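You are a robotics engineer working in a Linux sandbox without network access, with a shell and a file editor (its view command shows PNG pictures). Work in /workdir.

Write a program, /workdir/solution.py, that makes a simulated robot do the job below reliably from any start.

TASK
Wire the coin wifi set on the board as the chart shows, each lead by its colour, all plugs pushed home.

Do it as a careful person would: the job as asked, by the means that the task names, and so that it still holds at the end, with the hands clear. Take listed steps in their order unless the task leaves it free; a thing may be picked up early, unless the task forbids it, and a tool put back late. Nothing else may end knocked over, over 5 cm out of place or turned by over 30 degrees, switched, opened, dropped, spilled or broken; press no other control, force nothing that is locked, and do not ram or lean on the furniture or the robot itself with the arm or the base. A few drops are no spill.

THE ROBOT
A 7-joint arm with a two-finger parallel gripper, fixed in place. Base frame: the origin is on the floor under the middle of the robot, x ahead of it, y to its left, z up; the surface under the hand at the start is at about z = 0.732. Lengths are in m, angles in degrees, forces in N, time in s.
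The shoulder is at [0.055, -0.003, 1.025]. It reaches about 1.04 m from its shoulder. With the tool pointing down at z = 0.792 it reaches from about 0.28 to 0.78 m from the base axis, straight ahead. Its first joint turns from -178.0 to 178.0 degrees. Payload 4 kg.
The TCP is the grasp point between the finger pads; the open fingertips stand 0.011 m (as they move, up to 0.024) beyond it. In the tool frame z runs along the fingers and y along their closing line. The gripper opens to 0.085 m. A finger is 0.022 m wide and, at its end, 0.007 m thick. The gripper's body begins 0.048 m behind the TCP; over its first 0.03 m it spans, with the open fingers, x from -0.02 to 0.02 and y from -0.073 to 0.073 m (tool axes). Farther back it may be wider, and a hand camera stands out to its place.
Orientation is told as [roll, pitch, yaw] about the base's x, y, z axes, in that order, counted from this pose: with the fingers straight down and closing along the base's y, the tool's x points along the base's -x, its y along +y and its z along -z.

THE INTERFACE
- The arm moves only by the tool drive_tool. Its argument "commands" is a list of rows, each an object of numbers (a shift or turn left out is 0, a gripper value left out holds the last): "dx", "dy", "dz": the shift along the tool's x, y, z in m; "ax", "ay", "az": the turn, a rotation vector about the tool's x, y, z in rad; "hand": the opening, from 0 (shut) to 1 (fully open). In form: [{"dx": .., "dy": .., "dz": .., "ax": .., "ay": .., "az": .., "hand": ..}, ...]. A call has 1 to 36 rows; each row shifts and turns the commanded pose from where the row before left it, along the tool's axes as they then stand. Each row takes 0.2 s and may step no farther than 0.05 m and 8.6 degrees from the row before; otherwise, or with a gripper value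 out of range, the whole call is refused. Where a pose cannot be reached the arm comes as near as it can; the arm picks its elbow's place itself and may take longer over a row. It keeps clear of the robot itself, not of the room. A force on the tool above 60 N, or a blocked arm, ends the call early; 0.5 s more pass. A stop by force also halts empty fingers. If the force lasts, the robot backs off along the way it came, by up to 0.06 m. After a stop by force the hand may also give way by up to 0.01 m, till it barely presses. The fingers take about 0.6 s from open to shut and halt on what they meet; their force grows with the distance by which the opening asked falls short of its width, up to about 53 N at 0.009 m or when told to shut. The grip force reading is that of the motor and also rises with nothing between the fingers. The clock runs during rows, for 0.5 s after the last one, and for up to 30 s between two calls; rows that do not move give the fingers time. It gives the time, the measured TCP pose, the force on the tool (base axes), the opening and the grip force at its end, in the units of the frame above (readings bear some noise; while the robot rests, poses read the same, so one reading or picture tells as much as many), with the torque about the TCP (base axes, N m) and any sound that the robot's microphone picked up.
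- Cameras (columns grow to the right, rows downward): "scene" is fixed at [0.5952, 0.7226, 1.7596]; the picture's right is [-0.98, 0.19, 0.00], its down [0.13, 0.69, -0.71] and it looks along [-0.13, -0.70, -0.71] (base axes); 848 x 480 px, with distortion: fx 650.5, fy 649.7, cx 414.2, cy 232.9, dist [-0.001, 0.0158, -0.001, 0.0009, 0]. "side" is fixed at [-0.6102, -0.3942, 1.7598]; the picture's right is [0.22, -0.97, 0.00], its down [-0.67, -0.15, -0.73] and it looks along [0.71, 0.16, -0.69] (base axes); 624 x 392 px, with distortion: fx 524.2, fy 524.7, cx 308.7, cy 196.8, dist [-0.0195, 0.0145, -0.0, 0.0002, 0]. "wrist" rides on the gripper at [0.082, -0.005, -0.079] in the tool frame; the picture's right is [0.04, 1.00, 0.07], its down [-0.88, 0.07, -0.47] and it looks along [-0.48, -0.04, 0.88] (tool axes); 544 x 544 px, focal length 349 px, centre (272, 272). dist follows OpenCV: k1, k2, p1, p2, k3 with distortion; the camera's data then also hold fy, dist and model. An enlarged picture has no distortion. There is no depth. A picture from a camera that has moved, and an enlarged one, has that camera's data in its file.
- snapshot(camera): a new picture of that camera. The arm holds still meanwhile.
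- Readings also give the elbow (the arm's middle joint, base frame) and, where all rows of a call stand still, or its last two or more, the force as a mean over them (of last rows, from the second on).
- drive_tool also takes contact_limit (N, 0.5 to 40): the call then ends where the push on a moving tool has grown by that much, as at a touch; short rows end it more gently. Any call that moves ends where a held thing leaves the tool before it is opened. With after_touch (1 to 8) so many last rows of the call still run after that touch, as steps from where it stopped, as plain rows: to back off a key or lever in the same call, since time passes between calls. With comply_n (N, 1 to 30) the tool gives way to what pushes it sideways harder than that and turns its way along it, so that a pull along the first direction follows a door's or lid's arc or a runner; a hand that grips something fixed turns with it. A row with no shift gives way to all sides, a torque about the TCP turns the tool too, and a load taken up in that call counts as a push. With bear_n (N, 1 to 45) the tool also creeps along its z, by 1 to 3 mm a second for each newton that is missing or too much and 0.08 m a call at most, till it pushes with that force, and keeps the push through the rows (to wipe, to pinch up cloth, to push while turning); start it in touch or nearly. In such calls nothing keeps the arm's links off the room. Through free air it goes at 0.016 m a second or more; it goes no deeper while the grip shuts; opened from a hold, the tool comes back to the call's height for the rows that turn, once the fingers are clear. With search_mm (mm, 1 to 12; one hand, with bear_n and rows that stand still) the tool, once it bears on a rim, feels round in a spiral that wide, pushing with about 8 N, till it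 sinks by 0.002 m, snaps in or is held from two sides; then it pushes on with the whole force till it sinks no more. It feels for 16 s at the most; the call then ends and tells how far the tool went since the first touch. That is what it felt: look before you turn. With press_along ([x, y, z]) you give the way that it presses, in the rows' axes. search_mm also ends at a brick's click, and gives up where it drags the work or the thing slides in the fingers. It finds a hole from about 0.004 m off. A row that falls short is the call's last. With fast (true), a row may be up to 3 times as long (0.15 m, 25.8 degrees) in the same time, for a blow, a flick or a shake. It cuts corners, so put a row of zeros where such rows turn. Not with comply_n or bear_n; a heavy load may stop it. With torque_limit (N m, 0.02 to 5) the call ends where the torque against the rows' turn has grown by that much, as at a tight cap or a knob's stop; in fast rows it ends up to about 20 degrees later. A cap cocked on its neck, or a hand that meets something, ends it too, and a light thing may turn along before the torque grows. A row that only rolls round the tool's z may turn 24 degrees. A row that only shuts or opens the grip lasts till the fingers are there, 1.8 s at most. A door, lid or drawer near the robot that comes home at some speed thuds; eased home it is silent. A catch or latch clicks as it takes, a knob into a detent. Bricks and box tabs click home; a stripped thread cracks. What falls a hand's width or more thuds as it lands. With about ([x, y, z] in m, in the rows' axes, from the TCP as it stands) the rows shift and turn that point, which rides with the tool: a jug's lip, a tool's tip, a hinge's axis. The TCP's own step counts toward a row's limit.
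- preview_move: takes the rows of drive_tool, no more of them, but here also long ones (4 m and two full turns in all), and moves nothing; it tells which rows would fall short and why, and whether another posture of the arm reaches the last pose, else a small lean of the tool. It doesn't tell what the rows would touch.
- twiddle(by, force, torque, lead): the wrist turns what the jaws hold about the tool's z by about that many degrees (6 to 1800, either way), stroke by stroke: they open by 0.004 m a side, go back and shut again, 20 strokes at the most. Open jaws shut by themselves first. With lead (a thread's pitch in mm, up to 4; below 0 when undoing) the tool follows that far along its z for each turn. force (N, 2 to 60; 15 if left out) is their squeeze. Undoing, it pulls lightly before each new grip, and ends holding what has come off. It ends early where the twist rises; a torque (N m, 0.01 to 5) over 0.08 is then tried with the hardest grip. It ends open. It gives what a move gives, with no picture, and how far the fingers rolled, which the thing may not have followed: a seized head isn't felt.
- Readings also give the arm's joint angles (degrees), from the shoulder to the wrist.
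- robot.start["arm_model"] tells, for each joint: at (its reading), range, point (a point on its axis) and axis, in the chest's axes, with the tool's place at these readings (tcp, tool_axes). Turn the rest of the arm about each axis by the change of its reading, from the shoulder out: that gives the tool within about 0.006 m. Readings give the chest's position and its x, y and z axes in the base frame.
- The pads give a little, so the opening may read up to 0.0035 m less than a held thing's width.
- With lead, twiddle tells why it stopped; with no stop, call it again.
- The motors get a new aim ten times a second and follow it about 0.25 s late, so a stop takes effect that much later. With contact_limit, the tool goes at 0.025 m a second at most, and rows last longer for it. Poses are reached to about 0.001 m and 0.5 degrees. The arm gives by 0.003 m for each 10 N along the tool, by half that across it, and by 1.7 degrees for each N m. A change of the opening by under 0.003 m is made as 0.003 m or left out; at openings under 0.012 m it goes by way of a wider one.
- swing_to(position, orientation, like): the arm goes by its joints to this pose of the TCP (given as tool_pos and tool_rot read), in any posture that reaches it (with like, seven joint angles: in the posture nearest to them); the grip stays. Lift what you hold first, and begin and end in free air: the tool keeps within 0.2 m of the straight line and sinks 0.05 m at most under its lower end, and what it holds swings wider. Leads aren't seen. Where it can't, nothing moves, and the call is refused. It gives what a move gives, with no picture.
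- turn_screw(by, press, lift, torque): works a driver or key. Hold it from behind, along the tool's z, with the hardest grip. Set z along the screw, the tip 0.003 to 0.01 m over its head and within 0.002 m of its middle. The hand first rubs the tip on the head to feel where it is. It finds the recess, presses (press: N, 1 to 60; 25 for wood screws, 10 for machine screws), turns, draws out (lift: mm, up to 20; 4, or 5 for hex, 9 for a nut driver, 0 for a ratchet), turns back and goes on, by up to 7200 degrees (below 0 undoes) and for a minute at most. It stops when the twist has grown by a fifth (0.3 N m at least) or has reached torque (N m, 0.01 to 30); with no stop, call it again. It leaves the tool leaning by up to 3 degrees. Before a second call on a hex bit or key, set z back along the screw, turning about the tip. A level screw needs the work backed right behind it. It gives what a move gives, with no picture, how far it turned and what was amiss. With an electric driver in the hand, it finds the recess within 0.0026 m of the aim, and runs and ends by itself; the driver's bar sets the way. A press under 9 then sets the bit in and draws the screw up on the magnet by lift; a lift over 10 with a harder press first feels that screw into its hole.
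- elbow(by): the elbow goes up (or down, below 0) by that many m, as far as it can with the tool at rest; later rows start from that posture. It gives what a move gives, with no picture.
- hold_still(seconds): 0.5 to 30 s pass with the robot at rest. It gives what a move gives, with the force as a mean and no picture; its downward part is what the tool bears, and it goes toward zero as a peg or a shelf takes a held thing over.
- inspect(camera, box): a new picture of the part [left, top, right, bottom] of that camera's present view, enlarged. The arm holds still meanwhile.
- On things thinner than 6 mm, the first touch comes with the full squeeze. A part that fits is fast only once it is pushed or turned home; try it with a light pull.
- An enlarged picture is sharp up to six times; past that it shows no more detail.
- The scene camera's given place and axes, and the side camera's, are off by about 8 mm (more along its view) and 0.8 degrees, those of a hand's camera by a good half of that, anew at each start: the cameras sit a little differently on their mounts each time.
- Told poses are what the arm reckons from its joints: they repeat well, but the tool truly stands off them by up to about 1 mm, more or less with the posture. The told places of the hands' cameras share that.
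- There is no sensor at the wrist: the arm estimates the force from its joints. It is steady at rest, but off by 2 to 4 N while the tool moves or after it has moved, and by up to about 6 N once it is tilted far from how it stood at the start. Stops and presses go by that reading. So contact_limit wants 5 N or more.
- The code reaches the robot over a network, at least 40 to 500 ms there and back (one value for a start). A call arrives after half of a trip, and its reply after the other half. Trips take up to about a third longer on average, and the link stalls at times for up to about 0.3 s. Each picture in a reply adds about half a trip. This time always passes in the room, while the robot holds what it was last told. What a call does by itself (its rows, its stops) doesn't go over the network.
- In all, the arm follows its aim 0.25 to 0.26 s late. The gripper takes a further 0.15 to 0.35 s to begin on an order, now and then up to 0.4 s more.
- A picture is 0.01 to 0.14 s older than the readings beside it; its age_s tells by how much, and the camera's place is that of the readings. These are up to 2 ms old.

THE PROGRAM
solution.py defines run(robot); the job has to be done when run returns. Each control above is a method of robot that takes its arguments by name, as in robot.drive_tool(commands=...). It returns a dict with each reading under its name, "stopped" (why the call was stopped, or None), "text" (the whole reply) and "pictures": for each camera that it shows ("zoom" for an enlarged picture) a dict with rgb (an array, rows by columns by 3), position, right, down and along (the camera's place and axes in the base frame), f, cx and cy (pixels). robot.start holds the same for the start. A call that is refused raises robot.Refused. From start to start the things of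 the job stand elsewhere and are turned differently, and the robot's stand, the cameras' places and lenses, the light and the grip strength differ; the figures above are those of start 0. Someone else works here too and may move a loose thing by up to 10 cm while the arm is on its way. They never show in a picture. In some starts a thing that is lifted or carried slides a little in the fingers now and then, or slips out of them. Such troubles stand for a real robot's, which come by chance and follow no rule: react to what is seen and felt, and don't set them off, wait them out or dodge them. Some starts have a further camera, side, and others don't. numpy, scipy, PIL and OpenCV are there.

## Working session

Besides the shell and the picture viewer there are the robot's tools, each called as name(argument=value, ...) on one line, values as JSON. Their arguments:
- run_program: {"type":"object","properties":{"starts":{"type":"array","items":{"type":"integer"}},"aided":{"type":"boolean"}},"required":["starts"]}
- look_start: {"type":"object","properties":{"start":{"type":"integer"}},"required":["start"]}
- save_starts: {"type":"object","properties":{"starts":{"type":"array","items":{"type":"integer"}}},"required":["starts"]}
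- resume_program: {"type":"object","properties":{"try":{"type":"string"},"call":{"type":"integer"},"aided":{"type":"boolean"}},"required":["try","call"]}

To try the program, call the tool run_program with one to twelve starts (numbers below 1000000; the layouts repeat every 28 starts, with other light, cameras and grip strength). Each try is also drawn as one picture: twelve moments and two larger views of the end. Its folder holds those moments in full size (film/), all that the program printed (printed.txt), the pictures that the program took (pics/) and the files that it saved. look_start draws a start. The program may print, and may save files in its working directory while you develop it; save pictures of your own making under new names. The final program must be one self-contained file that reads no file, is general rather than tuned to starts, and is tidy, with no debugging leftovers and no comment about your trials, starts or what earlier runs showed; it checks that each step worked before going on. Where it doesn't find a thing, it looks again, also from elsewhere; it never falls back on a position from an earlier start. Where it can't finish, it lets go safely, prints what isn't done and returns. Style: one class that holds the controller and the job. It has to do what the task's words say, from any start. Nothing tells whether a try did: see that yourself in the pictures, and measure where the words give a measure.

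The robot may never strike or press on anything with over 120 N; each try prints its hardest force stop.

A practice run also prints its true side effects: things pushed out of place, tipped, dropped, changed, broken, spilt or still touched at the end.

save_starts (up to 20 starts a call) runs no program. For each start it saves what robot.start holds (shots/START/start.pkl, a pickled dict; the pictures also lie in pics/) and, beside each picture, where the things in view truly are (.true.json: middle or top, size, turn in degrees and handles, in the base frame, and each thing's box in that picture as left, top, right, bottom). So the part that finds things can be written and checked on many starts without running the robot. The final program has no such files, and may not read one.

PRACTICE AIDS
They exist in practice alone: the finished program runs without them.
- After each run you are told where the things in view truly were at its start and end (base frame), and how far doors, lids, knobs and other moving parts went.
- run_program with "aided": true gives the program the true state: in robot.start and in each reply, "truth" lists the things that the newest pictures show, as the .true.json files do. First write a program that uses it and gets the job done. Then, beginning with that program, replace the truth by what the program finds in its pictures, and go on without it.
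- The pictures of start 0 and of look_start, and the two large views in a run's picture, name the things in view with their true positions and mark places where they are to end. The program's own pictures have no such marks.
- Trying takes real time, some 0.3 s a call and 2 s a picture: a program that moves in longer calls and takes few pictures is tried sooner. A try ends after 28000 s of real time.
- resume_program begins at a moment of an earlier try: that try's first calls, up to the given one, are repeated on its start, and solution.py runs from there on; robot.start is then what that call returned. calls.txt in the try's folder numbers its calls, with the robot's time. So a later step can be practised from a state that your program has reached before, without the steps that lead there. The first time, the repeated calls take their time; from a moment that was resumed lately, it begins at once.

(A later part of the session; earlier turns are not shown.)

```bash
cd /workdir && sed -n 420,800p /tmp/final.py
```

```text
        tops = {name: self.top_level(name, views) for name, views in close.items()}
        owners = [socket.split()[0] for socket in SOCKETS]
        middles = np.array([[DEVICES[name][0], 0, 0] for name in owners]) * MM
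        offsets = np.array([[x, y, 0] for x, y, _ in SOCKETS.values()]) * MM

        def layout(change):
            """The sockets for a board that is shifted along x and y, turned and sized."""
            local = middles + change[..., None, 3:] * offsets
            local = local + change[..., None, 2:3] * np.cross(Z, local) + change[..., None, :3] * [1, 1, 0]
            return self.origin * [1, 1, 0] + local @ self.axes.T + np.outer([tops[name] for name in owners], Z)

        self.scale, steps = 0.975, np.arange(-0.015, 0.0151, 0.00125)
        rough = layout(np.array([0, 0, 0, self.scale]))
        maps = [self.bezel_map(point, close[name], 0.024, 0.6 * MM) for point, name in zip(rough, owners)]
        shifts, peaks = np.array(list(itertools.product(steps, steps, 2 * steps))), []
        for size in np.arange(0.93, 1.04, 0.02):
            changes = np.c_[shifts, np.full(len(shifts), size)]
            pixels = (layout(changes) - rough) @ self.axes[:, :2] / (0.6 * MM) + 40
            score = sum(self.sample(image, pixels[:, k])[0] for k, image in enumerate(maps))
            peaks.append((score.max(), changes[score.argmax()].tolist()))
        best = np.array(max(peaks)[1])
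        self.scale = best[3]
        found = np.array([self.fit_bezel(point, close[name], 2 * MM)[0] for point, name in zip(layout(best), owners)])
        best = least_squares(lambda q: (layout(q) - found).ravel() / MM, best, loss="soft_l1", f_scale=0.3).x
        agree = np.linalg.norm(found - layout(best), axis=1) < MM
        self.sockets = dict(zip(SOCKETS, np.where(agree[:, None], found, layout(best))))
        table = np.median([tops[name] - DEVICES[name][3] * MM * best[3] for name in DEVICES])
        self.origin, self.axes, self.scale = np.r_[self.place(*best[:3])[:2], table], self.axes @ spin(best[2] * Z), best[3]
        return agree.sum() >= 10

    def lettering(self, name, views):
        """The points of a device's top that bear pale print."""
        (x0, x1), (y0, y1), (_, top) = self.board_boxes()[list(DEVICES).index(name)]
        grid = np.array([self.place(x, y, top) for x in np.arange(x0, x1, MM) for y in np.arange(y0, y1, MM)])
        level = np.median([self.sample(view.rgb, self.project(view, grid))[0].min(-1) for view in views], 0)
        return grid[level > np.median(level) + 25]

    def find_board(self):
        """Finds the board, calibrates the wrist camera on it and measures the sockets."""
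        views = [self.view(picture) for picture in self.robot.start["pictures"].values()]
        self.drive([dict(hand=0.3)])
        for bearing in (None, -25, 15, -65):
            if bearing is None and self.spot_board(views):
                target = self.origin
            else:
                target = turn(Z, bearing or 0) @ [0.65, 0, TABLE_HEIGHT]
            self.look(target, target * [0.8, 0.8, 1] + 0.58 * Z)
            views.append(self.picture())
            if not self.spot_board(views):
                continue
            self.mount, wide, close = np.zeros(6), [], {name: [] for name in DEVICES}
            for k, pair in enumerate(zip(list(DEVICES)[::2], list(DEVICES)[1::2])):
                x = np.mean([DEVICES[name][0] for name in pair]) * MM
                for side, back in ((-1, 0.03), (0, 0.14), (1, 0.03)):
                    self.look(self.place(x, 0, 0.045), self.place(x + 0.11 * side, -back, 0.33), 30 * side * (-1) ** k)
                    wide.append(self.picture())
                    for name in pair:
                        close[name].append(self.picture(self.place(DEVICES[name][0] * MM, 0, 0.045), 0.17))
            self.fit_mount(wide + sum(close.values(), []))
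            if self.spot_board(wide) and self.fit_board(close):
                self.labels = np.vstack([self.lettering(name, close[name]) for name in ("supply", "controller", "injector")])
                return
            views = wide[1::3]
        raise Setback("the board was not found")

    # ------------------------------------------------------------------ finding leads

    @staticmethod
    def hand_boxes(width):
        """Boxes in the tool's frame that hold the fingers, the gripper, its cameras and the wrist."""
        half = width / MM / 2
        boxes = [((-x, x), sorted((side * half, side * (half + y))), z) for side in (1, -1) for x, y, z in
                 ((11, 6.5, (13.5, 23.5)), (11, 13, (-12, 13.5)), (19, 24, (-30, -12)), (19, 42, (-48, -30)))]
        boxes += [((-20, 20), (-70, 70), (-78, -48)), ((-20, 20), (-60, 60), (-100, -78)), ((68, 112), (-23, 13), (-115, -75)),
                  ((-60, -33), (-20, 20), (-135, -85)), ((40, 80), (-46, 46), (-175, -125))]
        boxes += [((-x, x), (-y, y), (-310, -78)) for x, y in ((44, 17), (33, 33), (17, 44))]
        return np.array(boxes) * MM

    def board_boxes(self):
        """Boxes in the board's frame: the six devices, then the plate."""
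        boxes = [((x - w * self.scale / 2, x + w * self.scale / 2), (-d * self.scale / 2, d * self.scale / 2),
                  (0, h * self.scale)) for x, w, d, h in DEVICES.values()]
        return np.array(boxes + [((-365, 395), (-72, 72), (0, 14))]) * MM

    def outline(self, view, boxes, origin, axes):
        mask = np.zeros(view.rgb.shape[:2], np.uint8)
        for box in boxes:
            corners = origin + np.array(list(itertools.product(*box))) @ axes.T
            if ((corners - view.eye) @ view.axes[:, 2]).min() > 0.01:
                cv2.fillConvexPoly(mask, cv2.convexHull(self.project(view, corners).astype(np.int32)), 1)
        return mask > 0

    def local(self, points):
        return (points - self.origin) @ self.axes

    def paint(self, view):
        """Gives the view a layer for each lead: 200 on the lead, 100 off it, 0 where it could not be told."""
        rgb = cv2.GaussianBlur(view.rgb.astype(np.float32), (0, 0), 0.7)
        hue, saturation, value = cv2.split(cv2.cvtColor(rgb, cv2.COLOR_RGB2HSV))
        per_mm = MM * view.f / (view.eye[2] - self.origin[2])
        coarse = cv2.resize(view.rgb, None, fx=0.4 / per_mm, fy=0.4 / per_mm, interpolation=cv2.INTER_AREA)
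        ground = cv2.resize(cv2.medianBlur(coarse, 19), rgb.shape[1::-1]).astype(np.float32)
        hand = self.outline(view, self.hand_boxes(view.width)[:9] + [-MM, MM], view.p, view.R)
        boxes = self.board_boxes() + [-1.5 * MM, 1.5 * MM]
        frames = [self.local(mouth)[:, None] + np.outer([13, 11.5, 0], [-MM, MM]) for mouth in self.sockets.values()]
        strip = [((x, x + 0.11), (-0.31, 0), (0, 0)) for x in np.arange(-0.41, 0.4, 0.11)]
        devices, controller, pale, plate, table = (self.outline(view, part, self.origin, self.axes) for part in (
            boxes[:6], boxes[2:3], frames + [boxes[0], boxes[4], boxes[5]], boxes[6:] + [-3 * MM, 3 * MM], strip))
        plate &= ~devices & ~hand
        timber = np.percentile(rgb[plate], 70, axis=0) if plate.any() else np.zeros(3)
        glare = (value > 248) & (hue > 25) & (hue < 70) & (saturation > 0.12)

        def widen(image, size):
            return cv2.dilate(image, np.ones((int(size * per_mm) | 1,) * 2, np.uint8))

        def stands_out(fits, level, base, on_plate):
            lift = level - np.maximum(base, np.where(plate, on_plate, -20))
            peak = widen(lift * fits, 9)
            return fits & (peak > 40) & (lift > 0.42 * peak)

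        masks, clear = {}, {colour: ~hand for colour in CHART}
        printed = np.histogram2d(*self.project(view, self.labels).T[::-1], [np.arange(n + 1) - 0.5 for n in hue.shape])[0]
        pale |= widen(printed, 3.5) > 0
        pale |= ~devices & (ground.min(-1) > np.maximum(0.84 * ground.max(-1), np.where(table, 205, 130)))
        clear["white"] &= ~pale
        clear["blue"] &= ~controller
        fits = clear["white"] & (saturation < 0.27) & (rgb[..., 0] > 1.1 * np.minimum(ground[..., 0], 215))
        masks["white"] = stands_out(fits, rgb.min(-1), ground.min(-1), timber.min())
        for colour, (low, high) in self.bands.items():
            vivid, mix = HUES[colour][2:]
            fits = clear[colour] & ((hue - low) % 360 < high - low) & (saturation > vivid) & (saturation * value > 30) & ~glare
            masks[colour] = stands_out(fits, rgb @ np.float32(mix), widen(ground @ np.float32(mix), 40 * (high < 90)), timber @ mix)
        view.hues = (hue[np.any([masks[colour] for colour in HUES], 0) & table & ~plate & ~devices] + 30) % 360 - 30
        gaps = [cv2.distanceTransform((~masks[colour]).astype(np.uint8), cv2.DIST_L2, 3) for colour in ("orange", "yellow")]
        glare &= (np.minimum(*gaps) < 7 * per_mm) & (np.abs(rgb - ground).max(-1) > 35)
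        masks["orange"] |= glare & (gaps[0] < gaps[1])
        masks["yellow"] |= glare & (gaps[0] >= gaps[1])
        view.layers = {colour: (100 * masks[colour] + 100 * clear[colour]).astype(np.uint8) for colour in CHART}
        return view

    def learn_hues(self, views):
        """Sets the borders between kindred colours midway between the hues that the leads have in this light."""
        hues = np.concatenate([self.paint(view).hues for view in views])
        for pair in (("red", "orange"), ("orange", "yellow"), ("blue", "purple")) * 5:
            below, beyond = (self.bands[colour] for colour in pair)
            groups = [hues[(hues > low) & (hues < high)] for low, high in (below, beyond)]
            if min(map(len, groups)) > 50:
                below[1] = beyond[0] = np.mean([np.median(group) for group in groups])

    def join(self, tiles):
        """One painted view from several enlarged parts of the same sight."""
        view = Record(**vars(tiles[0]))
        size = int(1.6 * self.frame_size)
        view.f, view.centre, view.tiles = 1.6 * self.focal, np.full(2, size / 2), tiles
        warps = [np.c_[np.eye(2) * view.f / tile.f, view.centre - tile.centre * view.f / tile.f] for tile in tiles]
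        view.layers = {colour: np.max([cv2.warpAffine(tile.layers.pop(colour), warp, (size, size))
                                       for tile, warp in zip(tiles, warps)], 0) for colour in CHART}
        return view

    def shows(self, view, colour, points):
        """Whether the points have the lead's colour in a view, and whether they can be seen there."""
        values = self.sample(view.layers[colour], self.project(view, points))[0] * np.float32(0.01)
        return np.maximum(values - 1, 0), np.minimum(values, 1)

    def floor(self, points):
        """The height of the table, plate or device under these points."""
        flat, boxes = self.local(points)[..., None, :2], self.board_boxes()
        over = ((flat > boxes[:, :2, 0]) & (flat < boxes[:, :2, 1])).all(-1)
        return self.origin[2] + (over * boxes[:, 2, 1]).max(-1)

    def trace(self, views, colour):
        """Points in space that have the lead's colour in all views that show them."""
        found, loose = [np.zeros((0, 3))], self.anchor(colour) is None
        ceiling = ([-0.17, -0.1], [0.03, 0.09]) if loose else ([-0.28, -0.14, 0.07, 0.16], [0.035, 0.18, 0.18, 0.08])
        for view in views:
            stride = max(1, int(1.8 * MM * view.f / (view.eye[2] - self.origin[2])))
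            pixels = np.argwhere(view.layers[colour][::stride, ::stride] > 150)[:, ::-1] * stride
            rays = self.rays(view, pixels)[:, None]
            levels = self.origin[2] + np.arange(1.5 * MM, max(ceiling[1]), 2 * MM)[:, None]
            points = (view.eye + rays * (levels - view.eye[2]) / rays[..., 2:]).reshape(-1, 3)
            x, y, z = self.local(points).T
            points = points[(x > -0.41) & (x < 0.5) & (y > -0.42) & (y < 0.16) & (z < np.interp(y, *ceiling))]
            if len(points):
                hits, sights = np.sum([self.shows(other, colour, points) for other in views], 0)
                found.append(points[(hits > 1.5) & (hits > 0.8 * sights)])
        points = np.unique(np.round(np.vstack(found) / (1.5 * MM)), axis=0) * 1.5 * MM
        return points[points[:, 2] > self.floor(points)]

    def thin(self, points):
        """Fewer points of a lead, without the false ones that stand over its lying parts."""
        height = points[:, 2] - self.floor(points)
        lying = cKDTree(points[height < 0.003, :2]).query(points[:, :2])[0] < 0.002
        return np.unique(np.round(points[~lying | (height < 0.005) | (height > 0.035)] / 0.003), axis=0) * 0.003

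    def plug_score(self, views, colour, kind, middles, axes):
        """How much the lead's colour looks like a plug's body with a cable behind it and nothing round it."""
        width, thickness, _, _, _, tip = PLUGS[kind]
        inner, outer = 0.17 * (width + thickness), width / 2 + 3.2
        front = 14.5 + (tip if colour == "white" else 0)
        marks = np.array([(t, s, 0.09 if s else 0.02) for t in (-9, -4.5, 0, 4.5, 9) for s in (-inner, 0, inner)]
                         + [(t, 0, 0.1) for t in (-14, -18, -22, -26)]
                         + [(t, s, -0.06) for t in (-8, 0, 8) for s in (-outer, outer)]
                         + [(t, s, -0.06) for t in (-15, -21) for s in (-5, 5)]
                         + [(t, s, -0.07) for t in (front, front + 4) for s in (-inner, 0, inner)])
        total = weight = 0
        for view in views:
            across = unit(np.cross(axes, middles - view.eye))
            points = middles[..., None, :] + MM * (marks[:, :1] * axes[..., None, :] + marks[:, 1:2] * across[..., None, :])
            hits, sights = self.shows(view, colour, points)
            shown = sights.mean(-1) > 0.7
            total, weight = total + shown * (hits @ marks[:, 2]), weight + shown
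        return total / np.maximum(weight, 2.2) / 1.4

    def spot_plugs(self, views, colour, kinds, points):
        """The loose plugs of a lead, the most plug-like first."""
        points = points[points[:, 2] < self.floor(points) + 0.06]
        if len(points) == 0:
            return []
        bulk = cKDTree(points).query_ball_point(points, 5 * MM, return_length=True)
        directions = np.array([turn(Z, yaw) @ turn(Y, dip) @ X for dip in range(-40, 81, 20) for yaw in range(0, 360, 12)])
        random, anchor, plugs = np.random.default_rng(0), self.anchor(colour), []
        while bulk.max() > 45 and len(plugs) < 14:
            seed = points[bulk.argmax()]
            bulk[np.linalg.norm(points - seed, axis=1) < 0.016] = 0
            for kind in kinds:
                axes = np.repeat(directions, 5, 0)
                middles = seed + axes * np.resize([-8, -4, 0, 4, 8], len(axes))[:, None] * MM
                for spread in (1.0, 0.7, 0.45, 0.3, 0.0):
                    aloft = middles[:, 2] - self.floor(middles) - 0.017 * abs(axes[:, 2])
                    score = self.plug_score(views, colour, kind, middles, axes) - 0.05 * abs(axes[:, 2])
                    score -= np.interp(aloft, (-0.02, 0, 0.006, 0.046), (0.8, 0, 0, 0.08))
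                    best = np.repeat(np.argsort(-score)[:12], 25)
                    middles = middles[best] + random.normal(0, 2.2 * MM * spread, (len(best), 3))
                    axes = unit(axes[best] + random.normal(0, 0.13 * spread, (len(best), 3)))
                plugs.append(Record(colour=colour, kind=kind, middle=middles.mean(0), axis=unit(axes.mean(0)), score=score.max()))
        if anchor is not None:
            plugs = [plug for plug in plugs if 0.035 < np.linalg.norm(plug.middle - anchor - 0.02 * Z) < LENGTHS[colour] + 0.03]
        plugs.sort(key=lambda plug: -plug.score)
        return [plug for i, plug in enumerate(plugs)
                if plug.score > 0.45 and all(np.linalg.norm(plug.middle - other.middle) > 0.02 for other in plugs[:i])]

    @staticmethod
    def plug_parts(kind):
        """Corner points of body, boot, cable and tip in a plug's frame: x to the tip, y along its width."""
        width, thickness, radius, tip_width, tip_thickness, tip = np.array(PLUGS[kind]) * MM
        angles = np.radians(np.arange(9, 360, 18))
        circle = np.c_[np.cos(angles), np.sin(angles)]

        def ring(x, w, t, r):
            return np.c_[np.full(len(circle), x), np.sign(circle) * [w / 2 - r, t / 2 - r] + r * circle]

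        ease = 0.3 * MM if width == thickness else radius
        body = [ring(end * (BODY / 2 - ease * (1 - s)), width - 2 * ease * (1 - c), thickness - 2 * ease * (1 - c),
                     radius - ease * (1 - c)) for end in (1, -1) for s, c in ((0, 1), (0.707, 0.707), (1, 0))]
        rounds = [ring(-BODY / 2 - x, d, d, d / 2) for x, d in ((0, 7.2 * MM), (BOOT, 5.3 * MM), (BOOT - MM, CABLE), (2 * BOOT, CABLE))]
        nose = [ring(BODY / 2 + x, tip_width, tip_thickness, tip_width / 2 if width == thickness else 0) for x in (0, tip)]
        return [np.vstack(part) for part in (body, rounds[:2], rounds[2:], nose)]

    def silhouette(self, view, plug):
        """Points along the outline of a plug's coloured parts in a view, with their outward directions."""
        parts = [plug.middle + self.scale * part @ plug.axes.T for part in self.shapes[plug.kind]]
        pixels = [self.project(view, part).astype(np.float32) for part in parts]
        hulls = [cv2.convexHull(part, returnPoints=False)[:, 0] for part in pixels]
        tip_hides = plug.colour == "white" or plug.axes[:, 0] @ (plug.middle - view.eye) < 0
        points, normals = [], []
        for k, others in ((0, [1, 2, 3] if tip_hides else [1, 2]), (1, [0, 2])):
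            loop = parts[k][np.r_[hulls[k], hulls[k][0]]]
            edges = np.diff(loop, axis=0)
            outward = np.cross(edges, unit(loop[1:] - view.eye))
            lengths = np.r_[0, np.cumsum(np.linalg.norm(outward, axis=1))]
            where = np.interp(np.arange(0, lengths[-1] - 1e-5, 0.8 * MM), lengths, np.arange(len(lengths)))
            index = where.astype(int)
            spots = loop[index] + (where - index)[:, None] * edges[index]
            shown, flat = np.ones(len(spots), bool), self.project(view, spots)[:, None]
            for corners in (pixels[j][hulls[j]] for j in others):
                sides, spokes = np.roll(corners, -1, 0) - corners, flat - corners
                shown &= (sides[:, 0] * spokes[..., 1] - sides[:, 1] * spokes[..., 0]).min(1) < 0
            points.append(spots[shown])
            normals.append(unit(outward[index[shown]]))
        return np.vstack(points), np.vstack(normals)

    def tint(self, view, colour):
        """An image that is high on the lead's colour, in light and in shade."""
        rgb = cv2.GaussianBlur(view.rgb.astype(np.float32), (0, 0), 1.2)
        rgb[self.outline(view, self.hand_boxes(view.width)[:9], view.p, view.R)] = np.nan
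        if colour == "white":
            return np.log(rgb.min(-1) + 25) / 3
        return rgb @ np.float32(HUES[colour][3]) / (rgb.max(-1) + 40)

    def snap_outline(self, views, tints, plug, reaches, slack):
        """Moves a plug's model onto the edges in the pictures; slack tells how far each of its six values may go."""
        plug, moved = Record(**vars(plug)), np.zeros(6)
        for reach in reaches:
            offsets, effects, gaps, strengths = np.arange(-reach - 0.3, reach + 0.31, 0.1), [], [], []
            for view, tint in zip(views, tints):
                points, normals = self.silhouette(view, plug)
                profile, inside = self.sample(tint, self.project(view, points[:, None] + MM * offsets[:, None] * normals[:, None]))
                shown = (inside & ~np.isnan(profile))[:, abs(offsets) < 0.55].all(1)
                points, normals = points[shown], normals[shown]
                fall = np.nan_to_num((profile[:, :-6] - profile[:, 6:]) * inside[:, 6:])[shown]
                best = (fall * (1 - 0.4 * (offsets[3:-3] / reach) ** 2)).argmax(1)
                arm, normals = (points - plug.middle) @ plug.axes / MM, normals @ plug.axes
                effects.append(np.c_[normals, np.cross(arm, normals)])
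                gaps.append(offsets[3 + best])
                strengths.append(np.clip(fall[np.arange(len(best)), best] / 0.2, 0, 1))
            effect, gap, strength = np.vstack(effects), np.concatenate(gaps), np.concatenate(strengths)
            step = np.zeros(6)
            for _ in range(5):
                weight = strength / (1 + ((gap - effect @ step) / (0.2 * reach)) ** 2)
                step = np.linalg.solve(effect.T * weight @ effect + np.diag(slack ** -2), effect.T @ (weight * gap) - moved / slack ** 2)
            moved += step
            plug.middle, plug.axes = plug.middle + plug.axes @ step[:3] * MM, plug.axes @ spin(step[3:])
        plug.axis, plug.fit = plug.axes[:, 0], np.sum(strength / (1 + ((gap - effect @ step) / 0.25) ** 2)) / max(len(gap), 12)
        return plug

    def fit_plug(self, views, guess, kinds):
        """The plug's exact pose and kind, from enlarged pictures."""
        tints, across = [self.tint(view, guess.colour) for view in views], unit(np.cross(Z, guess.axis))
        level, fits = np.stack([guess.axis, across, np.cross(guess.axis, across)], 1), []
        for kind in kinds:
            for roll in (0,) if kind in ROUND else (0, 30, 60, 90, -60, -30):
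                plug = Record(colour=guess.colour, kind=kind, middle=guess.middle, axes=level @ turn(X, roll))
                fits.append(self.snap_outline(views, tints, plug, (4, 3, 2, 1.2, 0.8, 0.8), np.array([9, 9, 9, 0.3, 0.5, 0.5])))

        def merit(plug):
            lowest = self.local(plug.middle + self.scale * self.shapes[plug.kind][0] @ plug.axes.T)[:, 2].min()
            return plug.fit + 0.03 * abs(plug.axes[2, 2]) - np.interp(lowest / MM, (-4, -1), (0.15, 0))

        return max(fits, key=merit)

    def last_look(self, plug):
        """The plug as it shows before the open fingers, from where its roll is seen best."""
        view, fits = self.picture(plug.middle, 0.07), []
        tint = self.tint(view, plug.colour)
        for roll, play in [(0, 0.003)] + [(roll, 0.3) for roll in (0, 25, 50, 90, -50, -25) if plug.kind not in ROUND]:
            guess = Record(colour=plug.colour, kind=plug.kind, middle=plug.middle, axes=plug.axes @ turn(X, roll))
            slack = np.r_[1.5 - 1.4 * abs(guess.axes[2]), play, 0.003, 0.003]
            fits.append(self.snap_outline([view], [tint], guess, (2.5, 1.5, 0.8, 0.8), slack))
        return max(fits, key=lambda seen: seen.fit + 0.07 * (seen is fits[0]))

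    def laid_flat(self, plug):
        """A roughly placed plug as it most likely lies: on its broad side, and level if it is near to that."""
        plug, rest = Record(**vars(plug)), self.floor(plug.middle) + PLUGS[plug.kind][1] * MM * self.scale / 2
        if abs(plug.axis[2]) < 0.3 and plug.middle[2] < rest + 0.003:
            plug.axis = unit(plug.axis * [1, 1, 0])
        plug.middle = np.r_[plug.middle[:2], max(plug.middle[2], rest + 0.015 * abs(plug.axis[2]))]
        across = unit(np.cross(Z, plug.axis))
        plug.axes = np.stack([plug.axis, across, np.cross(plug.axis, across)], 1)
        return plug

    def survey(self, low, high, y):
        """Pictures of a stretch of the table from several sides, and the points of every lead in it."""
        stops = np.linspace(low - 0.15, high + 0.15, 3 + 2 * int((high - low) / 0.3))
        if abs(self.local(self.p)[0] - stops[-1]) < abs(self.local(self.p)[0] - stops[0]):
            stops = stops[::-1]
        sights = []
        for k, stop in enumerate(stops):
            x = np.clip(stop, min(low + 0.12, (low + high) / 2), max(high - 0.12, (low + high) / 2))
            target = self.place(x, y, 0)
            eye = self.place(np.clip(stop, x - 0.15, x + 0.15), min(y + 0.15, 0.08) - 0.18 * (k % 2 == 0), 0.42)
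            self.look(target, eye, 0.7 * (heading(self.axes[:, 1]) - heading(target - self.shoulder)))
            sights.append([self.picture(self.place(x + side, y, 0), 0.38) for side in (-0.12, 0.12)])
        if not self.seated and high - low > 0.6:
            self.learn_hues(sum(sights, []))
        views = [self.join([self.paint(tile) for tile in tiles]) for tiles in sights]
        return views, {colour: self.trace(views, colour) for colour in CHART}

    def close_views(self, middle, axis):
        """Enlarged pictures, from three sides, of a plug or a stretch of cable."""
        across = unit(np.cross(Z, axis))
        along = np.cross(across, Z) * np.copysign(1, np.cross(across, Z) @ (self.place(0, -0.2, 0) - middle))
        across *= np.copysign(1, across @ (self.p - middle))
        views = []
        for side in (0.11 * across - 0.02 * along, 0.09 * along, -0.11 * across - 0.02 * along):
            self.look(middle, middle + side + 0.3 * Z)
            views.append(self.paint(self.picture(middle, 0.11)))
        return views

    def measure(self, guess, kinds):
        """The exact pose of the plug at or near a guessed place, with the close views that show it."""
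        for _ in range(2):
```

```bash
cd /workdir && sed -n 800,1170p /tmp/final.py
```

```text
        for _ in range(2):
            views = self.close_views(guess.middle, guess.axis)
            plug = self.fit_plug(views, guess, kinds)
            if plug.fit < 0.6:
                for other in self.spot_plugs(views, guess.colour, kinds, self.trace(views, guess.colour))[:1]:
                    plug = max(plug, self.fit_plug(views, other, kinds), key=lambda plug: plug.fit)
            if plug.fit < 0.35:
                return None, views
            if np.linalg.norm(plug.middle - guess.middle) < 0.025:
                break
            guess = plug
        return plug, views

    def refresh(self, leads, views, middle):
        """Replaces the leads' points round a place by those that close views of it give."""
        for colour, points in leads.items():
            close = self.thin(self.trace(views, colour))
            leads[colour] = np.vstack([points[np.linalg.norm(points - middle, axis=1) > 0.04],
                                       close[np.linalg.norm(close - middle, axis=1) <= 0.04]])

    def stands_in(self, views, colour, socket):
        """Whether the pictures show a plug of this colour standing home in the socket."""
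        home = Record(colour=colour, kind=SOCKETS[socket][2], middle=self.sockets[socket] + BODY * self.scale / 2 * Z,
                      axes=np.stack([-Z, self.axes[:, 0], -self.axes[:, 1]], 1))
        gain, least = (3, 0.19) if colour == "white" else (1, 0.12)
        seen = self.snap_outline(views, [gain * self.tint(view, colour) for view in views], home, (3, 2, 1.2, 0.8, 0.8),
                                 np.array([2, 1, 1, 0.02, 0.02, 0.02]))
        return seen.fit > least and np.linalg.norm(seen.middle - home.middle) < 0.003

    # ------------------------------------------------------------------ planning

    def relief(self, points, ends=(-0.415, 0.45)):
        """The height of everything rigid under these points; the ground behind and beside the board counts as taken."""
        x, y, _ = self.local(points).T
        beside = np.maximum(np.clip(3 * (y - 0.085), 0, 0.3), 0.11 * ((x < ends[0]) | (x > ends[1])))
        height = np.maximum(self.floor(points), self.origin[2] + beside)
        for socket in self.seated:
            near = np.linalg.norm(points[:, :2] - self.sockets[socket][:2], axis=1) < 0.013
            height[near] = self.sockets[socket][2] + BODY + BOOT + 0.005
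        return height

    def hand_points(self, opening):
        """Points on the surface of the fingers, and of the rest of the hand."""
        groups = [], []
        for box in self.hand_boxes(opening):
            finger = box[2, 1] > 0
            lines = [np.linspace(low, high, 2 + int((high - low) / (0.008 if finger else 0.02))) for low, high in box]
            grid = np.array(list(itertools.product(*lines)))
            groups[not finger].append(grid[(grid[..., None] == box).any((1, 2))])
        return [np.vstack(group) for group in groups]

    def clutter(self, p, R, opening, points, back=Z):
        """What it costs that the hand meets these points of leads on the last of its way to a pose."""
        boxes = np.vstack([self.hand_boxes(opening), [[(-0.011, 0.011), (-opening / 2, opening / 2), (-0.03, 0.0235)]]])
        boxes += np.outer([1.5, 0, 1.5], [-MM, MM])
        inside = np.zeros((len(points), len(boxes)), bool)
        for rise in (0, 0.01, 0.025):
            local = ((points - p - rise * back) @ R)[:, None]
            inside |= ((local > boxes[..., 0]) & (local < boxes[..., 1])).all(-1)
        fingers = boxes[:, 2, 1] > 0
        return 4 * np.tanh(inside[:, fingers].any(1).sum() / 20) + min(1, inside[:, ~fingers].any(1).sum() / 200)

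    def strain(self, p, R, roll, rest):
        """What a pose costs for nearness to the arm's limits and to rigid things; infinite if it is barred."""
        (joints, _), reach = self.postures(p, R)
        points = p + rest @ R.T
        room = (points[:, 2] - self.relief(points)).min()
        if not 0.255 < reach < 0.728 or joints[5] > 118 or room < 0.001:
            return np.inf
        excess = np.array([(0.32 - reach) / 0.05, (reach - 0.69) / 0.04, (joints[5] - 100) / 18, (0.016 - room) / 0.015,
                           (0.006 - room) / 0.004, (abs(roll) - 120) / 90])
        return (np.maximum(excess, 0) ** 2).sum()

    def rolls(self, p, R):
        roll = self.roll(p, R)[1]
        return [value for value in (roll, roll - 360 * np.sign(roll)) if abs(value) < 200]

    def above(self, p, R, roll):
        """The stop in free air from which the hand comes down to a pose."""
        return self.stop(*self.eased(np.r_[p[:2], max(self.origin[2] + CLEAR, p[2] + 0.05)], R, 0.02), roll)

    def repeat(self, p, R):
        """What it costs that grips like this one have failed."""
        return sum(0.5 + (np.abs(R - R0).max() < 0.2) for p0, R0 in self.tried if np.linalg.norm(p - p0) < 0.02)

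    def girth(self, plug, line):
        """The size of a plug's body along a line across it."""
        sizes = np.array(PLUGS[plug.kind][:2]) * MM * self.scale
        return sizes[0] if plug.kind in ROUND else abs(line @ plug.axes[:, 1:]) @ sizes

    @staticmethod
    def edgewise(plug):
        return bool(plug and plug.kind not in ROUND and abs(plug.axes[2, 1]) > abs(plug.axes[2, 2]))

    def settlings(self, plug, line):
        """The angles by which a plug may roll as the fingers shut on it along this line, the likeliest first."""
        if plug.kind in ROUND:
            return [0.0]
        skew = (heading(line @ plug.axes[:, 1:]) + 90) % 180 - 90
        past_edge, flat = abs(skew) - heading(PLUGS[plug.kind]), [skew, skew - np.copysign(90, skew)]
        return [0.0] + flat if abs(past_edge) < 12 else flat[::-1 if past_edge > 0 else 1] + [0.0]

    def holds(self, plug):
        """The ways to take a plug by the rear of its body, with the tool at a slant to it."""
        axis, level = plug.axis, unit(np.cross(Z, plug.axis))
        lines = [plug.axes[:, 1], plug.axes[:, 2]] + [turn(axis, angle) @ level for angle in range(-75, 91, 15)]
        for k, line in enumerate(lines):
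            square = abs(line @ plug.axes[:, 1:]).max()
            if abs(line[2]) > 0.7 or (k > 1 and square > (0.9 if plug.kind in ROUND else 0.98)):
                continue
            cost = 0.7 * (k > 1 and plug.kind not in ROUND) + line[2] ** 2
            for side, slant, way in itertools.product((1, -1), np.radians(np.arange(30, 76, 3)), (1, -1)):
                up = side * np.cross(axis, line)
                z, ahead = axis * np.cos(slant) - up * np.sin(slant), axis * np.sin(slant) + up * np.cos(slant)
                if z[2] < -0.45:
                    heel = plug.middle + axis * (BODY * self.scale / 2 - 0.003 - 0.022 * np.sin(slant))
                    heel -= up * min(self.girth(plug, up) / 2 - MM, 5 * MM)
                    R = np.stack([np.cross(way * line, z), way * line, z], 1)
                    yield Record(p=heel + 0.011 * ahead - 0.0235 * z, R=R, up=up, gap=self.girth(plug, line),
                                 settling=self.settlings(plug, line)[0], back=unit(Z - line * line[2]) if abs(axis[2]) < 0.6 else -z,
                                 cost=cost + ((np.degrees(slant) - 45) / 35) ** 2 + 0.6 * (R[:, 0] @ axis > 0))

    def swerves(self, plug, hold):
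        """The bearings, from the front, at which the hand can stand to the socket while the plug fits it."""
        if plug.kind in ROUND:
            return range(-50, 51, 25)
        broad = turn(plug.axis, hold.settling) @ plug.axes[:, 1]
        angle = -np.degrees(np.arctan2(broad @ hold.up, broad @ np.cross(plug.axis, hold.up)))
        return [value for value in (angle - 180, angle, angle + 180) if abs(value) <= 100]

    def seat(self, plug, hold, socket, swerve):
        """The tool's pose with the held plug home, the tool leaning back toward the robot and swerved about the socket."""
        up = -turn(Z, swerve) @ self.axes[:, 1]
        change = np.stack([-Z, up, np.cross(-Z, up)], 1) @ np.stack([plug.axis, hold.up, np.cross(plug.axis, hold.up)])
        return self.sockets[socket] + BODY * self.scale / 2 * Z + change @ (hold.p - plug.middle), change @ hold.R

    def anchor(self, colour):
        """The mouth of the socket that already holds one end of the lead."""
        return next((self.sockets[socket] for socket in CHART[colour] if socket in self.seated), None)

    def neighbours(self, plug, leads):
        """The points of leads round a plug, without those that the plug itself gives."""
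        kept = []
        for colour, points in leads.items():
            own, offsets = colour == plug.colour, points - plug.middle
            spine = np.linspace(-0.036 if own else -0.012, 0.024, 16)[:, None] * plug.axis
            apart = np.linalg.norm((offsets[:, None] - spine) * [1, 1, 0.3], axis=-1).min(1)
            least = 0.014 if own else PLUGS[plug.kind][0] * MM / 2 + (2 * MM if colour == "white" else -MM)
            reach = np.where(points[:, 2] > self.origin[2] + 0.02, 0.2, 0.05)
            kept.append(points[(apart > least) & (np.linalg.norm(offsets, axis=1) < reach)])
        return np.vstack(kept)

    def burden(self, plug, leads):
        """What it costs that other leads cross the cable close behind a plug, where they would ride on it."""
        others = np.vstack([points for colour, points in leads.items() if colour != plug.colour])
        own = leads[plug.colour][(leads[plug.colour] - plug.middle) @ plug.axis < -BODY / 2]
        crossed = own[cKDTree(others).query_ball_point(own, 0.008, return_length=True) > 8]
        return 2 * (1 - np.linalg.norm(crossed - plug.middle, axis=1).min(initial=0.09) / 0.09)

    def tail_places(self, colour, socket, swerve):
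        """Where the lead's other end can be laid, beside the hand's way to the socket; the better place first."""
        (x, y, _), reach, places = self.local(self.sockets[socket]), LENGTHS[colour] - 0.02, []
        onward = sum(self.local(self.sockets[other])[0] - x for other in CHART[colour])
        for side in (1, -1):
            angle = np.radians(max(35, (55 if reach < 0.25 else 45) + side * swerve))
            u, v = x + side * reach * np.sin(angle), max(-0.23, y - reach * np.cos(angle))
            cost = 0.4 * (side * onward < 0) + 10 * max(0, abs(u) - 0.35) + 20 * max(0, v + 0.12)
            places.append(Record(side=side, x=np.clip(u, -0.35, 0.35), y=min(v, -0.12), cost=cost))
        return sorted(places, key=lambda place: place.cost)

    def options(self, plug, socket, leads, holds=None):
        """All pairs of a hold and a seat that seem free and within reach, the best first."""
        near, anchor, mouth = self.neighbours(plug, leads), self.anchor(plug.colour), self.sockets[socket]
        others = np.vstack([points for colour, points in leads.items() if colour != plug.colour])
        others = others[(others[:, 2] > self.origin[2] + 0.02) & (np.linalg.norm(others - mouth, axis=1) < 0.16)]
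        rest, fingers, found = self.hand_points(0.025)[1], self.hand_points(0.0)[0], []
        for hold in sorted(holds or self.holds(plug), key=lambda hold: hold.cost):
            bound = min([7] + [option.cost for option in found]) + 1.5
            starts = [(self.strain(hold.p, hold.R, roll, rest), roll) for roll in self.rolls(hold.p, hold.R)]
            if hold.cost + starts[0][0] > bound:
                continue
            openings = []
            for margin, cost in ((0.009, 0.0), (0.005, 0.3)):
                spread = (hold.gap + margin) / 2 * Y
                tips = hold.p + np.vstack([fingers[fingers[:, 1] >= 0] + spread, fingers[fingers[:, 1] <= 0] - spread]) @ hold.R.T
                room = (tips[:, 2] - self.relief(tips, (-1, 1))).min()
                if room > -2.5 * MM:
                    cost += self.clutter(hold.p, hold.R, hold.gap + margin, near, hold.back) + max(0, -MM - room) / MM
                    openings.append((cost, hold.gap + margin, room))
            hold.clutter, hold.opening, hold.room = min(openings, default=(np.inf, 0, 0))
            for swerve in self.swerves(plug, hold):
                p, R = self.seat(plug, hold, socket, swerve)
                shared = hold.cost + hold.clutter + self.repeat(hold.p, hold.R) + (swerve / 100) ** 2
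                if anchor is None:
                    shared += self.tail_places(plug.colour, socket, swerve)[0].cost
                else:
                    shared += max(0, unit(R[:2, 2]) @ unit((mouth - anchor)[:2])) ** 2
                if shared > bound:
                    continue
                shared += 0.3 * self.clutter(p, R, hold.gap, others, -R[:, 2])
                for (start, roll0), roll1 in itertools.product(starts, self.rolls(p, R)):
                    cost = shared + start + self.strain(p, R, roll1, rest) + ((roll1 - roll0) / 260) ** 2
                    if cost < bound:
                        found.append(Record(plug=plug, socket=socket, leads=leads, hold=hold, p=p, R=R,
                                            rolls=(roll0, roll1), swerve=swerve, cost=cost))
        return sorted(found, key=lambda option: option.cost)

    def effort(self, plug, socket, leads):
        return min([8] + [option.cost for option in self.options(plug, socket, leads)])

    def eased(self, p, R, margin=0.05):
        """A pose in free air, with the tool leaned as far as needed for the wrist to be within reach."""
        outward = unit((p - self.shoulder) * [1, 1, 0])
        for _ in range(50):
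            (joints, _), reach = self.postures(p, R)
            if 0.26 + margin < reach < 0.735 - margin and joints[5] < 120 - 300 * margin:
                break
            R = turn(unit(np.cross(Z + (outward if reach <= 0.26 + margin else -outward), R[:, 2])), 2) @ R
        return p, R

    def first_ways(self, option, hover):
        """Stops that hang a lead clear of the others, lay its tail aside and bring the plug in low from the front."""
        hold, plug, (roll0, roll1) = option.hold, option.plug, option.rolls
        length, start = LENGTHS[plug.colour], self.local(plug.middle)[0]
        middle = np.clip(np.median(np.r_[self.local(option.leads[plug.colour])[:, 0], start]), start - length / 2, start + length / 2)
        hang = self.place(np.clip(middle, -0.3, 0.3), -0.18, min(length + 0.06, 0.39))
        entry = hover - 0.06 * self.axes[:, 1], option.R, roll1
        for tail in self.tail_places(plug.colour, option.socket, option.swerve):
            twist = 70 * tail.side + option.swerve
            lay = self.eased(self.place(tail.x - 0.07 * tail.side, tail.y - 0.02, min(length + 0.01, 0.39)),
                             turn(Z, -twist) @ self.upright(option.R))
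            for R in (turn(unit(np.cross(plug.axis, Z)), 15) @ hold.R, self.upright(hold.R, 0.6)) if tail.cost < 1.5 else ():
                yield [self.stop(*self.eased(hang, R), roll0), self.stop(*lay, roll1 - twist), entry]
        yield [self.stop(hover - 0.14 * self.axes[:, 1] + 0.04 * Z, self.upright(option.R, 0.5), roll1), entry]

    def second_ways(self, option, hover):
        """Stops that bring a lead's second plug round the front and down from above, so that the slack falls behind."""
        colour, mouth, roll = option.plug.colour, self.sockets[option.socket], option.rolls[1]
        span = self.anchor(colour) - mouth
        reach = LENGTHS[colour] - 0.07 - 0.02 * abs(option.swerve) / 90 - 0.01 * len(self.tried)
        rise = np.sqrt(np.clip(reach * abs(reach) - span @ span, 0.02 ** 2, 0.13 ** 2))
        front = self.place(self.local(mouth + 0.03 * unit(span))[0], -0.13, 0.06 + 0.4 * rise)
        for tilt in (turn(self.axes[:, 0], -28 + abs(option.swerve) / 9), np.eye(3)):
            over = hover + (tilt - np.eye(3)) @ (option.p - mouth) + rise * Z
            yield [self.stop(*self.eased(p, tilt @ option.R), roll) for p in (front, over)]

    def cleared(self, poses, points):
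        """The poses, kept within reach and lifted wherever these points of the tool would come near something rigid."""
        poses = [self.eased(p, R, 0.015) for p, R in poses]
        lifts = np.array([max(0, (self.relief(q) - q[:, 2]).max() + 0.005) for q in (p + points @ R.T for p, R in poses)])
        apart = abs(np.subtract.outer(np.arange(len(poses)), np.arange(len(poses))))
        return [(p + lift * Z, R) for (p, R), lift in zip(poses, (lifts - 0.012 * np.maximum(apart - 1, 0)).max(1))]

    def can_follow(self, p, R, roll, onward):
        """Whether the arm can come down to this pose from where it is, and go on through the others."""
        return self.reachable(self.route([self.here(), self.above(p, R, roll)]) + [(p, R)] * 5 + onward)

    def choose(self, options):
        """The best option whose whole way the arm can follow."""
        for _ in range(min(8, len(options))):
            option = min(options, key=lambda option: option.cost)
            hold, plug, length = option.hold, option.plug, PLUGS[option.plug.kind][5] * MM
            tip = (plug.middle + (BODY / 2 + length) * self.scale * plug.axis - hold.p) @ hold.R
            points = np.vstack(self.hand_points(hold.gap + 0.006) + [tip + 0.008 * np.array([X, Y, -X, -Y]) @ option.R])
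            lift, hover = (hold.p + 0.03 * Z, hold.R, option.rolls[0]), option.p + (length + 0.008) * Z
            for stops in self.first_ways(option, hover) if self.anchor(plug.colour) is None else self.second_ways(option, hover):
                poses = self.route([lift] + stops + [(hover, option.R, option.rolls[1])], 0.02, 7)
                option.route = self.cleared([lift[:2]] + poses, points) + [(hover, option.R)]
                if self.can_follow(hold.p, hold.R, option.rolls[0], option.route + [(option.p - 0.004 * Z, option.R)]):
                    return option
            options = [other for other in options if other is not option]
            for other in options:
                other.cost += 0.6 * (np.abs(np.subtract(other.rolls, option.rolls)).max() < 35)
        return None

    def free_places(self, colour, socket, leads, plug):
        """Where the lead's loose plug would lie well to be taken to the socket; the best place first."""
        anchor, length, edgewise, places, bend = self.anchor(colour), LENGTHS[colour], self.edgewise(plug), [], 0
        if plug and anchor is not None:
            bend = np.clip((heading(plug.axis) - heading(plug.middle - anchor) + 180) % 360 - 180, -35, 35)
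        for angle, yaw in itertools.product((-65, -45, -22, 0, 22, 45, 65), (0,) if anchor is None else (-70, -35, 0, 35, 70)):
            way = -turn(Z, angle) @ self.axes[:, 1]
            if anchor is None:
                middle = self.place(0.7 * self.local(self.sockets[socket])[0] + angle / 400, -0.13, 0) + 0.07 * way
            else:
                x, y, z = self.local(anchor)
                middle = self.place(x, y, 0) + way * min(length - 0.03 - z - (yaw / 400) ** 2, (0.21 + y) / np.cos(np.radians(angle)))
            place = self.laid_flat(Record(colour=colour, kind=SOCKETS[socket][2], middle=middle, axis=turn(Z, yaw) @ way))
            x, y, _ = self.local(middle)
            place.cost = 20 * max(0, y + 0.14) + 40 * max(0, abs(x) - 0.33) + ((yaw - bend) / (250 * length)) ** 2
            place.cost += sum(np.linalg.norm(middle - spot) < 0.04 for spot in self.shunned)
            place.cost += 0 if anchor is None else 3 * (length - np.linalg.norm(middle - anchor)) + np.linalg.norm(middle - self.sockets[socket])
            places.append(place)
        weighed, others = [], {**leads, colour: np.zeros((0, 3))}
        for place in sorted(places, key=lambda place: place.cost)[:24]:
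            if sum(other.cost < place.cost + 0.5 for other in weighed) < 3:
                place.cost += self.effort(place, socket, others) / (1 + edgewise)
                if edgewise:
                    place.axes, place.middle = place.axes @ turn(X, 90), place.middle + 2 * MM * Z
                    place.cost += self.effort(place, socket, others) / 2
                weighed.append(place)
        return sorted(weighed, key=lambda place: place.cost)

    def stretches(self, colour, plug, own):
        """Places to take a lead by: near its loose plug if that is known, else far from its fixed end."""
        anchor, tree = self.anchor(colour), cKDTree(own)
        if plug:
            axis = unit(plug.axis * [1, 1, 0])
            yield Record(middle=plug.middle, axis=axis, span=0, cost=0.3, size=self.girth(plug, np.cross(Z, axis)))
            yield Record(middle=plug.middle - 0.026 * plug.axis, axis=axis, span=0.026, cost=0.2, size=0.005)
        for seed in own[np.unique(np.round(own / 0.012), axis=0, return_index=True)[1]]:
            middle = own[tree.query_ball_point(seed, 0.008)].mean(0)
            stretch = own[tree.query_ball_point(middle, 0.016), :2] - middle[:2]
            spread, directions = np.linalg.eigh(stretch.T @ stretch / len(stretch))
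            onward = plug.middle - middle if plug else middle - (np.median(own, 0) if anchor is None else anchor)
            span = np.linalg.norm(onward)
            behind = not plug or span > 0.06 or onward @ plug.axis > 0.02
            if behind and spread[0] < 0.003 ** 2 and spread[1] > 0.006 ** 2 and 0.03 < span < LENGTHS[colour]:
                yield Record(middle=middle, axis=np.r_[directions[:, 1], 0] * np.copysign(1, directions[:, 1] @ onward[:2]), size=CABLE,
                             span=span, cost=abs(span - 0.035) / 0.03 if plug else (LENGTHS[colour] - span) / 0.05)

    def pinches(self, colour, plug, leads):
        """Ways to take a lead from above in order to shift it, the best first."""
        found, parts = [], sorted(self.stretches(colour, plug, leads[colour]), key=lambda part: part.cost)[:30]
        for part, (margin, extra) in itertools.product(parts, ((0.011, 0.0), (0.006, 0.6))):
            opening = part.size + margin
            fingers, rest = self.hand_points(opening)
            near = self.neighbours(Record(colour=colour, kind="jack", middle=part.middle, axis=part.axis), leads)
            low_enough = max(part.middle[2] + 0.3 * part.size - 0.0027, self.floor(part.middle) + MM)
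            for way, (lean, tilt) in itertools.product((1, -1), ((0, 0), (-25, 0), (25, 0), (0, -20), (0, 20))):
                line = way * turn(part.axis, tilt) @ np.cross(Z, part.axis)
                z = turn(line, lean) @ turn(part.axis, tilt) @ -Z
                p, R = part.middle - 0.012 * z, np.stack([np.cross(line, z), line, z], 1)
                tips = p + fingers @ R.T
                p = p + max(0, (self.relief(tips) - tips[:, 2]).max()) * Z
                if p[2] + 0.0235 * z[2] - 0.011 * abs(R[2, 0]) < low_enough:
                    roll = self.roll(p, R)[1]
                    cost = part.cost + extra + abs(lean + tilt) / 40 + (roll / 200) ** 2 + self.repeat(p, R)
                    cost += self.strain(p, R, roll, rest) + self.clutter(p, R, opening, near)
                    found.append(Record(cost=cost, part=part, p=p, R=R, roll=roll, opening=opening))
        return sorted((pinch for pinch in found if np.isfinite(pinch.cost)), key=lambda pinch: pinch.cost)

    def shift_way(self, pinch, goal, known, tip_over):
        """Poses that lay a pinched lead so that its loose plug comes near the goal, if asked tipped onto its broad side."""
        part, anchor, (fingers, rest) = pinch.part, self.anchor(goal.colour), self.hand_points(0.025)
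        end = goal.middle - goal.axis * (min(part.span, 0.06) if known else 0.03)
        if anchor is not None:
            reach = LENGTHS[goal.colour] - 0.03 - part.span if known else part.span + 0.02
            end += unit((end - anchor) * [1, 1, 0]) * min(0.015, max(reach, 0.07) - np.linalg.norm((end - anchor)[:2]))
        yaw = (heading(goal.axis) - heading(part.axis) + 180) % 360 - 180
        drift = heading(pinch.p - self.shoulder) - heading(end - self.shoulder)
        roll = np.clip(pinch.roll + drift + np.clip(yaw, -100, 100), -140, 140)
        R = turn(Z, roll - drift - pinch.roll) @ self.upright(pinch.R)
        _, y, z = self.local(pinch.p)
        level = self.origin[2] + max(0.2 if anchor is None else 0.16 if y > -0.075 else 0.08, z + 0.02)
        stops = [(np.r_[pinch.p[:2], level], pinch.R, pinch.roll)]
        stops += [(np.r_[end[:2], min(level, self.origin[2] + height)], R, roll) for height in (0.11, 0.033)]
        if tip_over and part.span < 0.045:
            tipped = [self.stop(stops[-1][0], R @ turn(X, angle), roll) for angle in (48, -48)]
            stops += sorted((stop for stop in tipped if self.strain(*stop, rest) < 5), key=lambda stop: self.strain(*stop, rest))[:1]
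        return self.cleared([stops[0][:2]] + self.route(stops, 0.02, 7), np.vstack([fingers, rest]))

    # ------------------------------------------------------------------ handling a plug

    def rise(self):
        """Sets down what is still held, lifts the hand out of the leads, and slips off a cable that has caught on a finger."""
        if self.shut:
            self.move(np.r_[self.p[:2], self.relief(self.p[None])[0] + 0.05], contact_limit=6)
            self.grip(0.025)
        x, y, z = self.local(self.p)
        for lean, out in ((None, 0), (0, 0.13), (55, 0), (-25, 0.13), (60, -0.03)):
```

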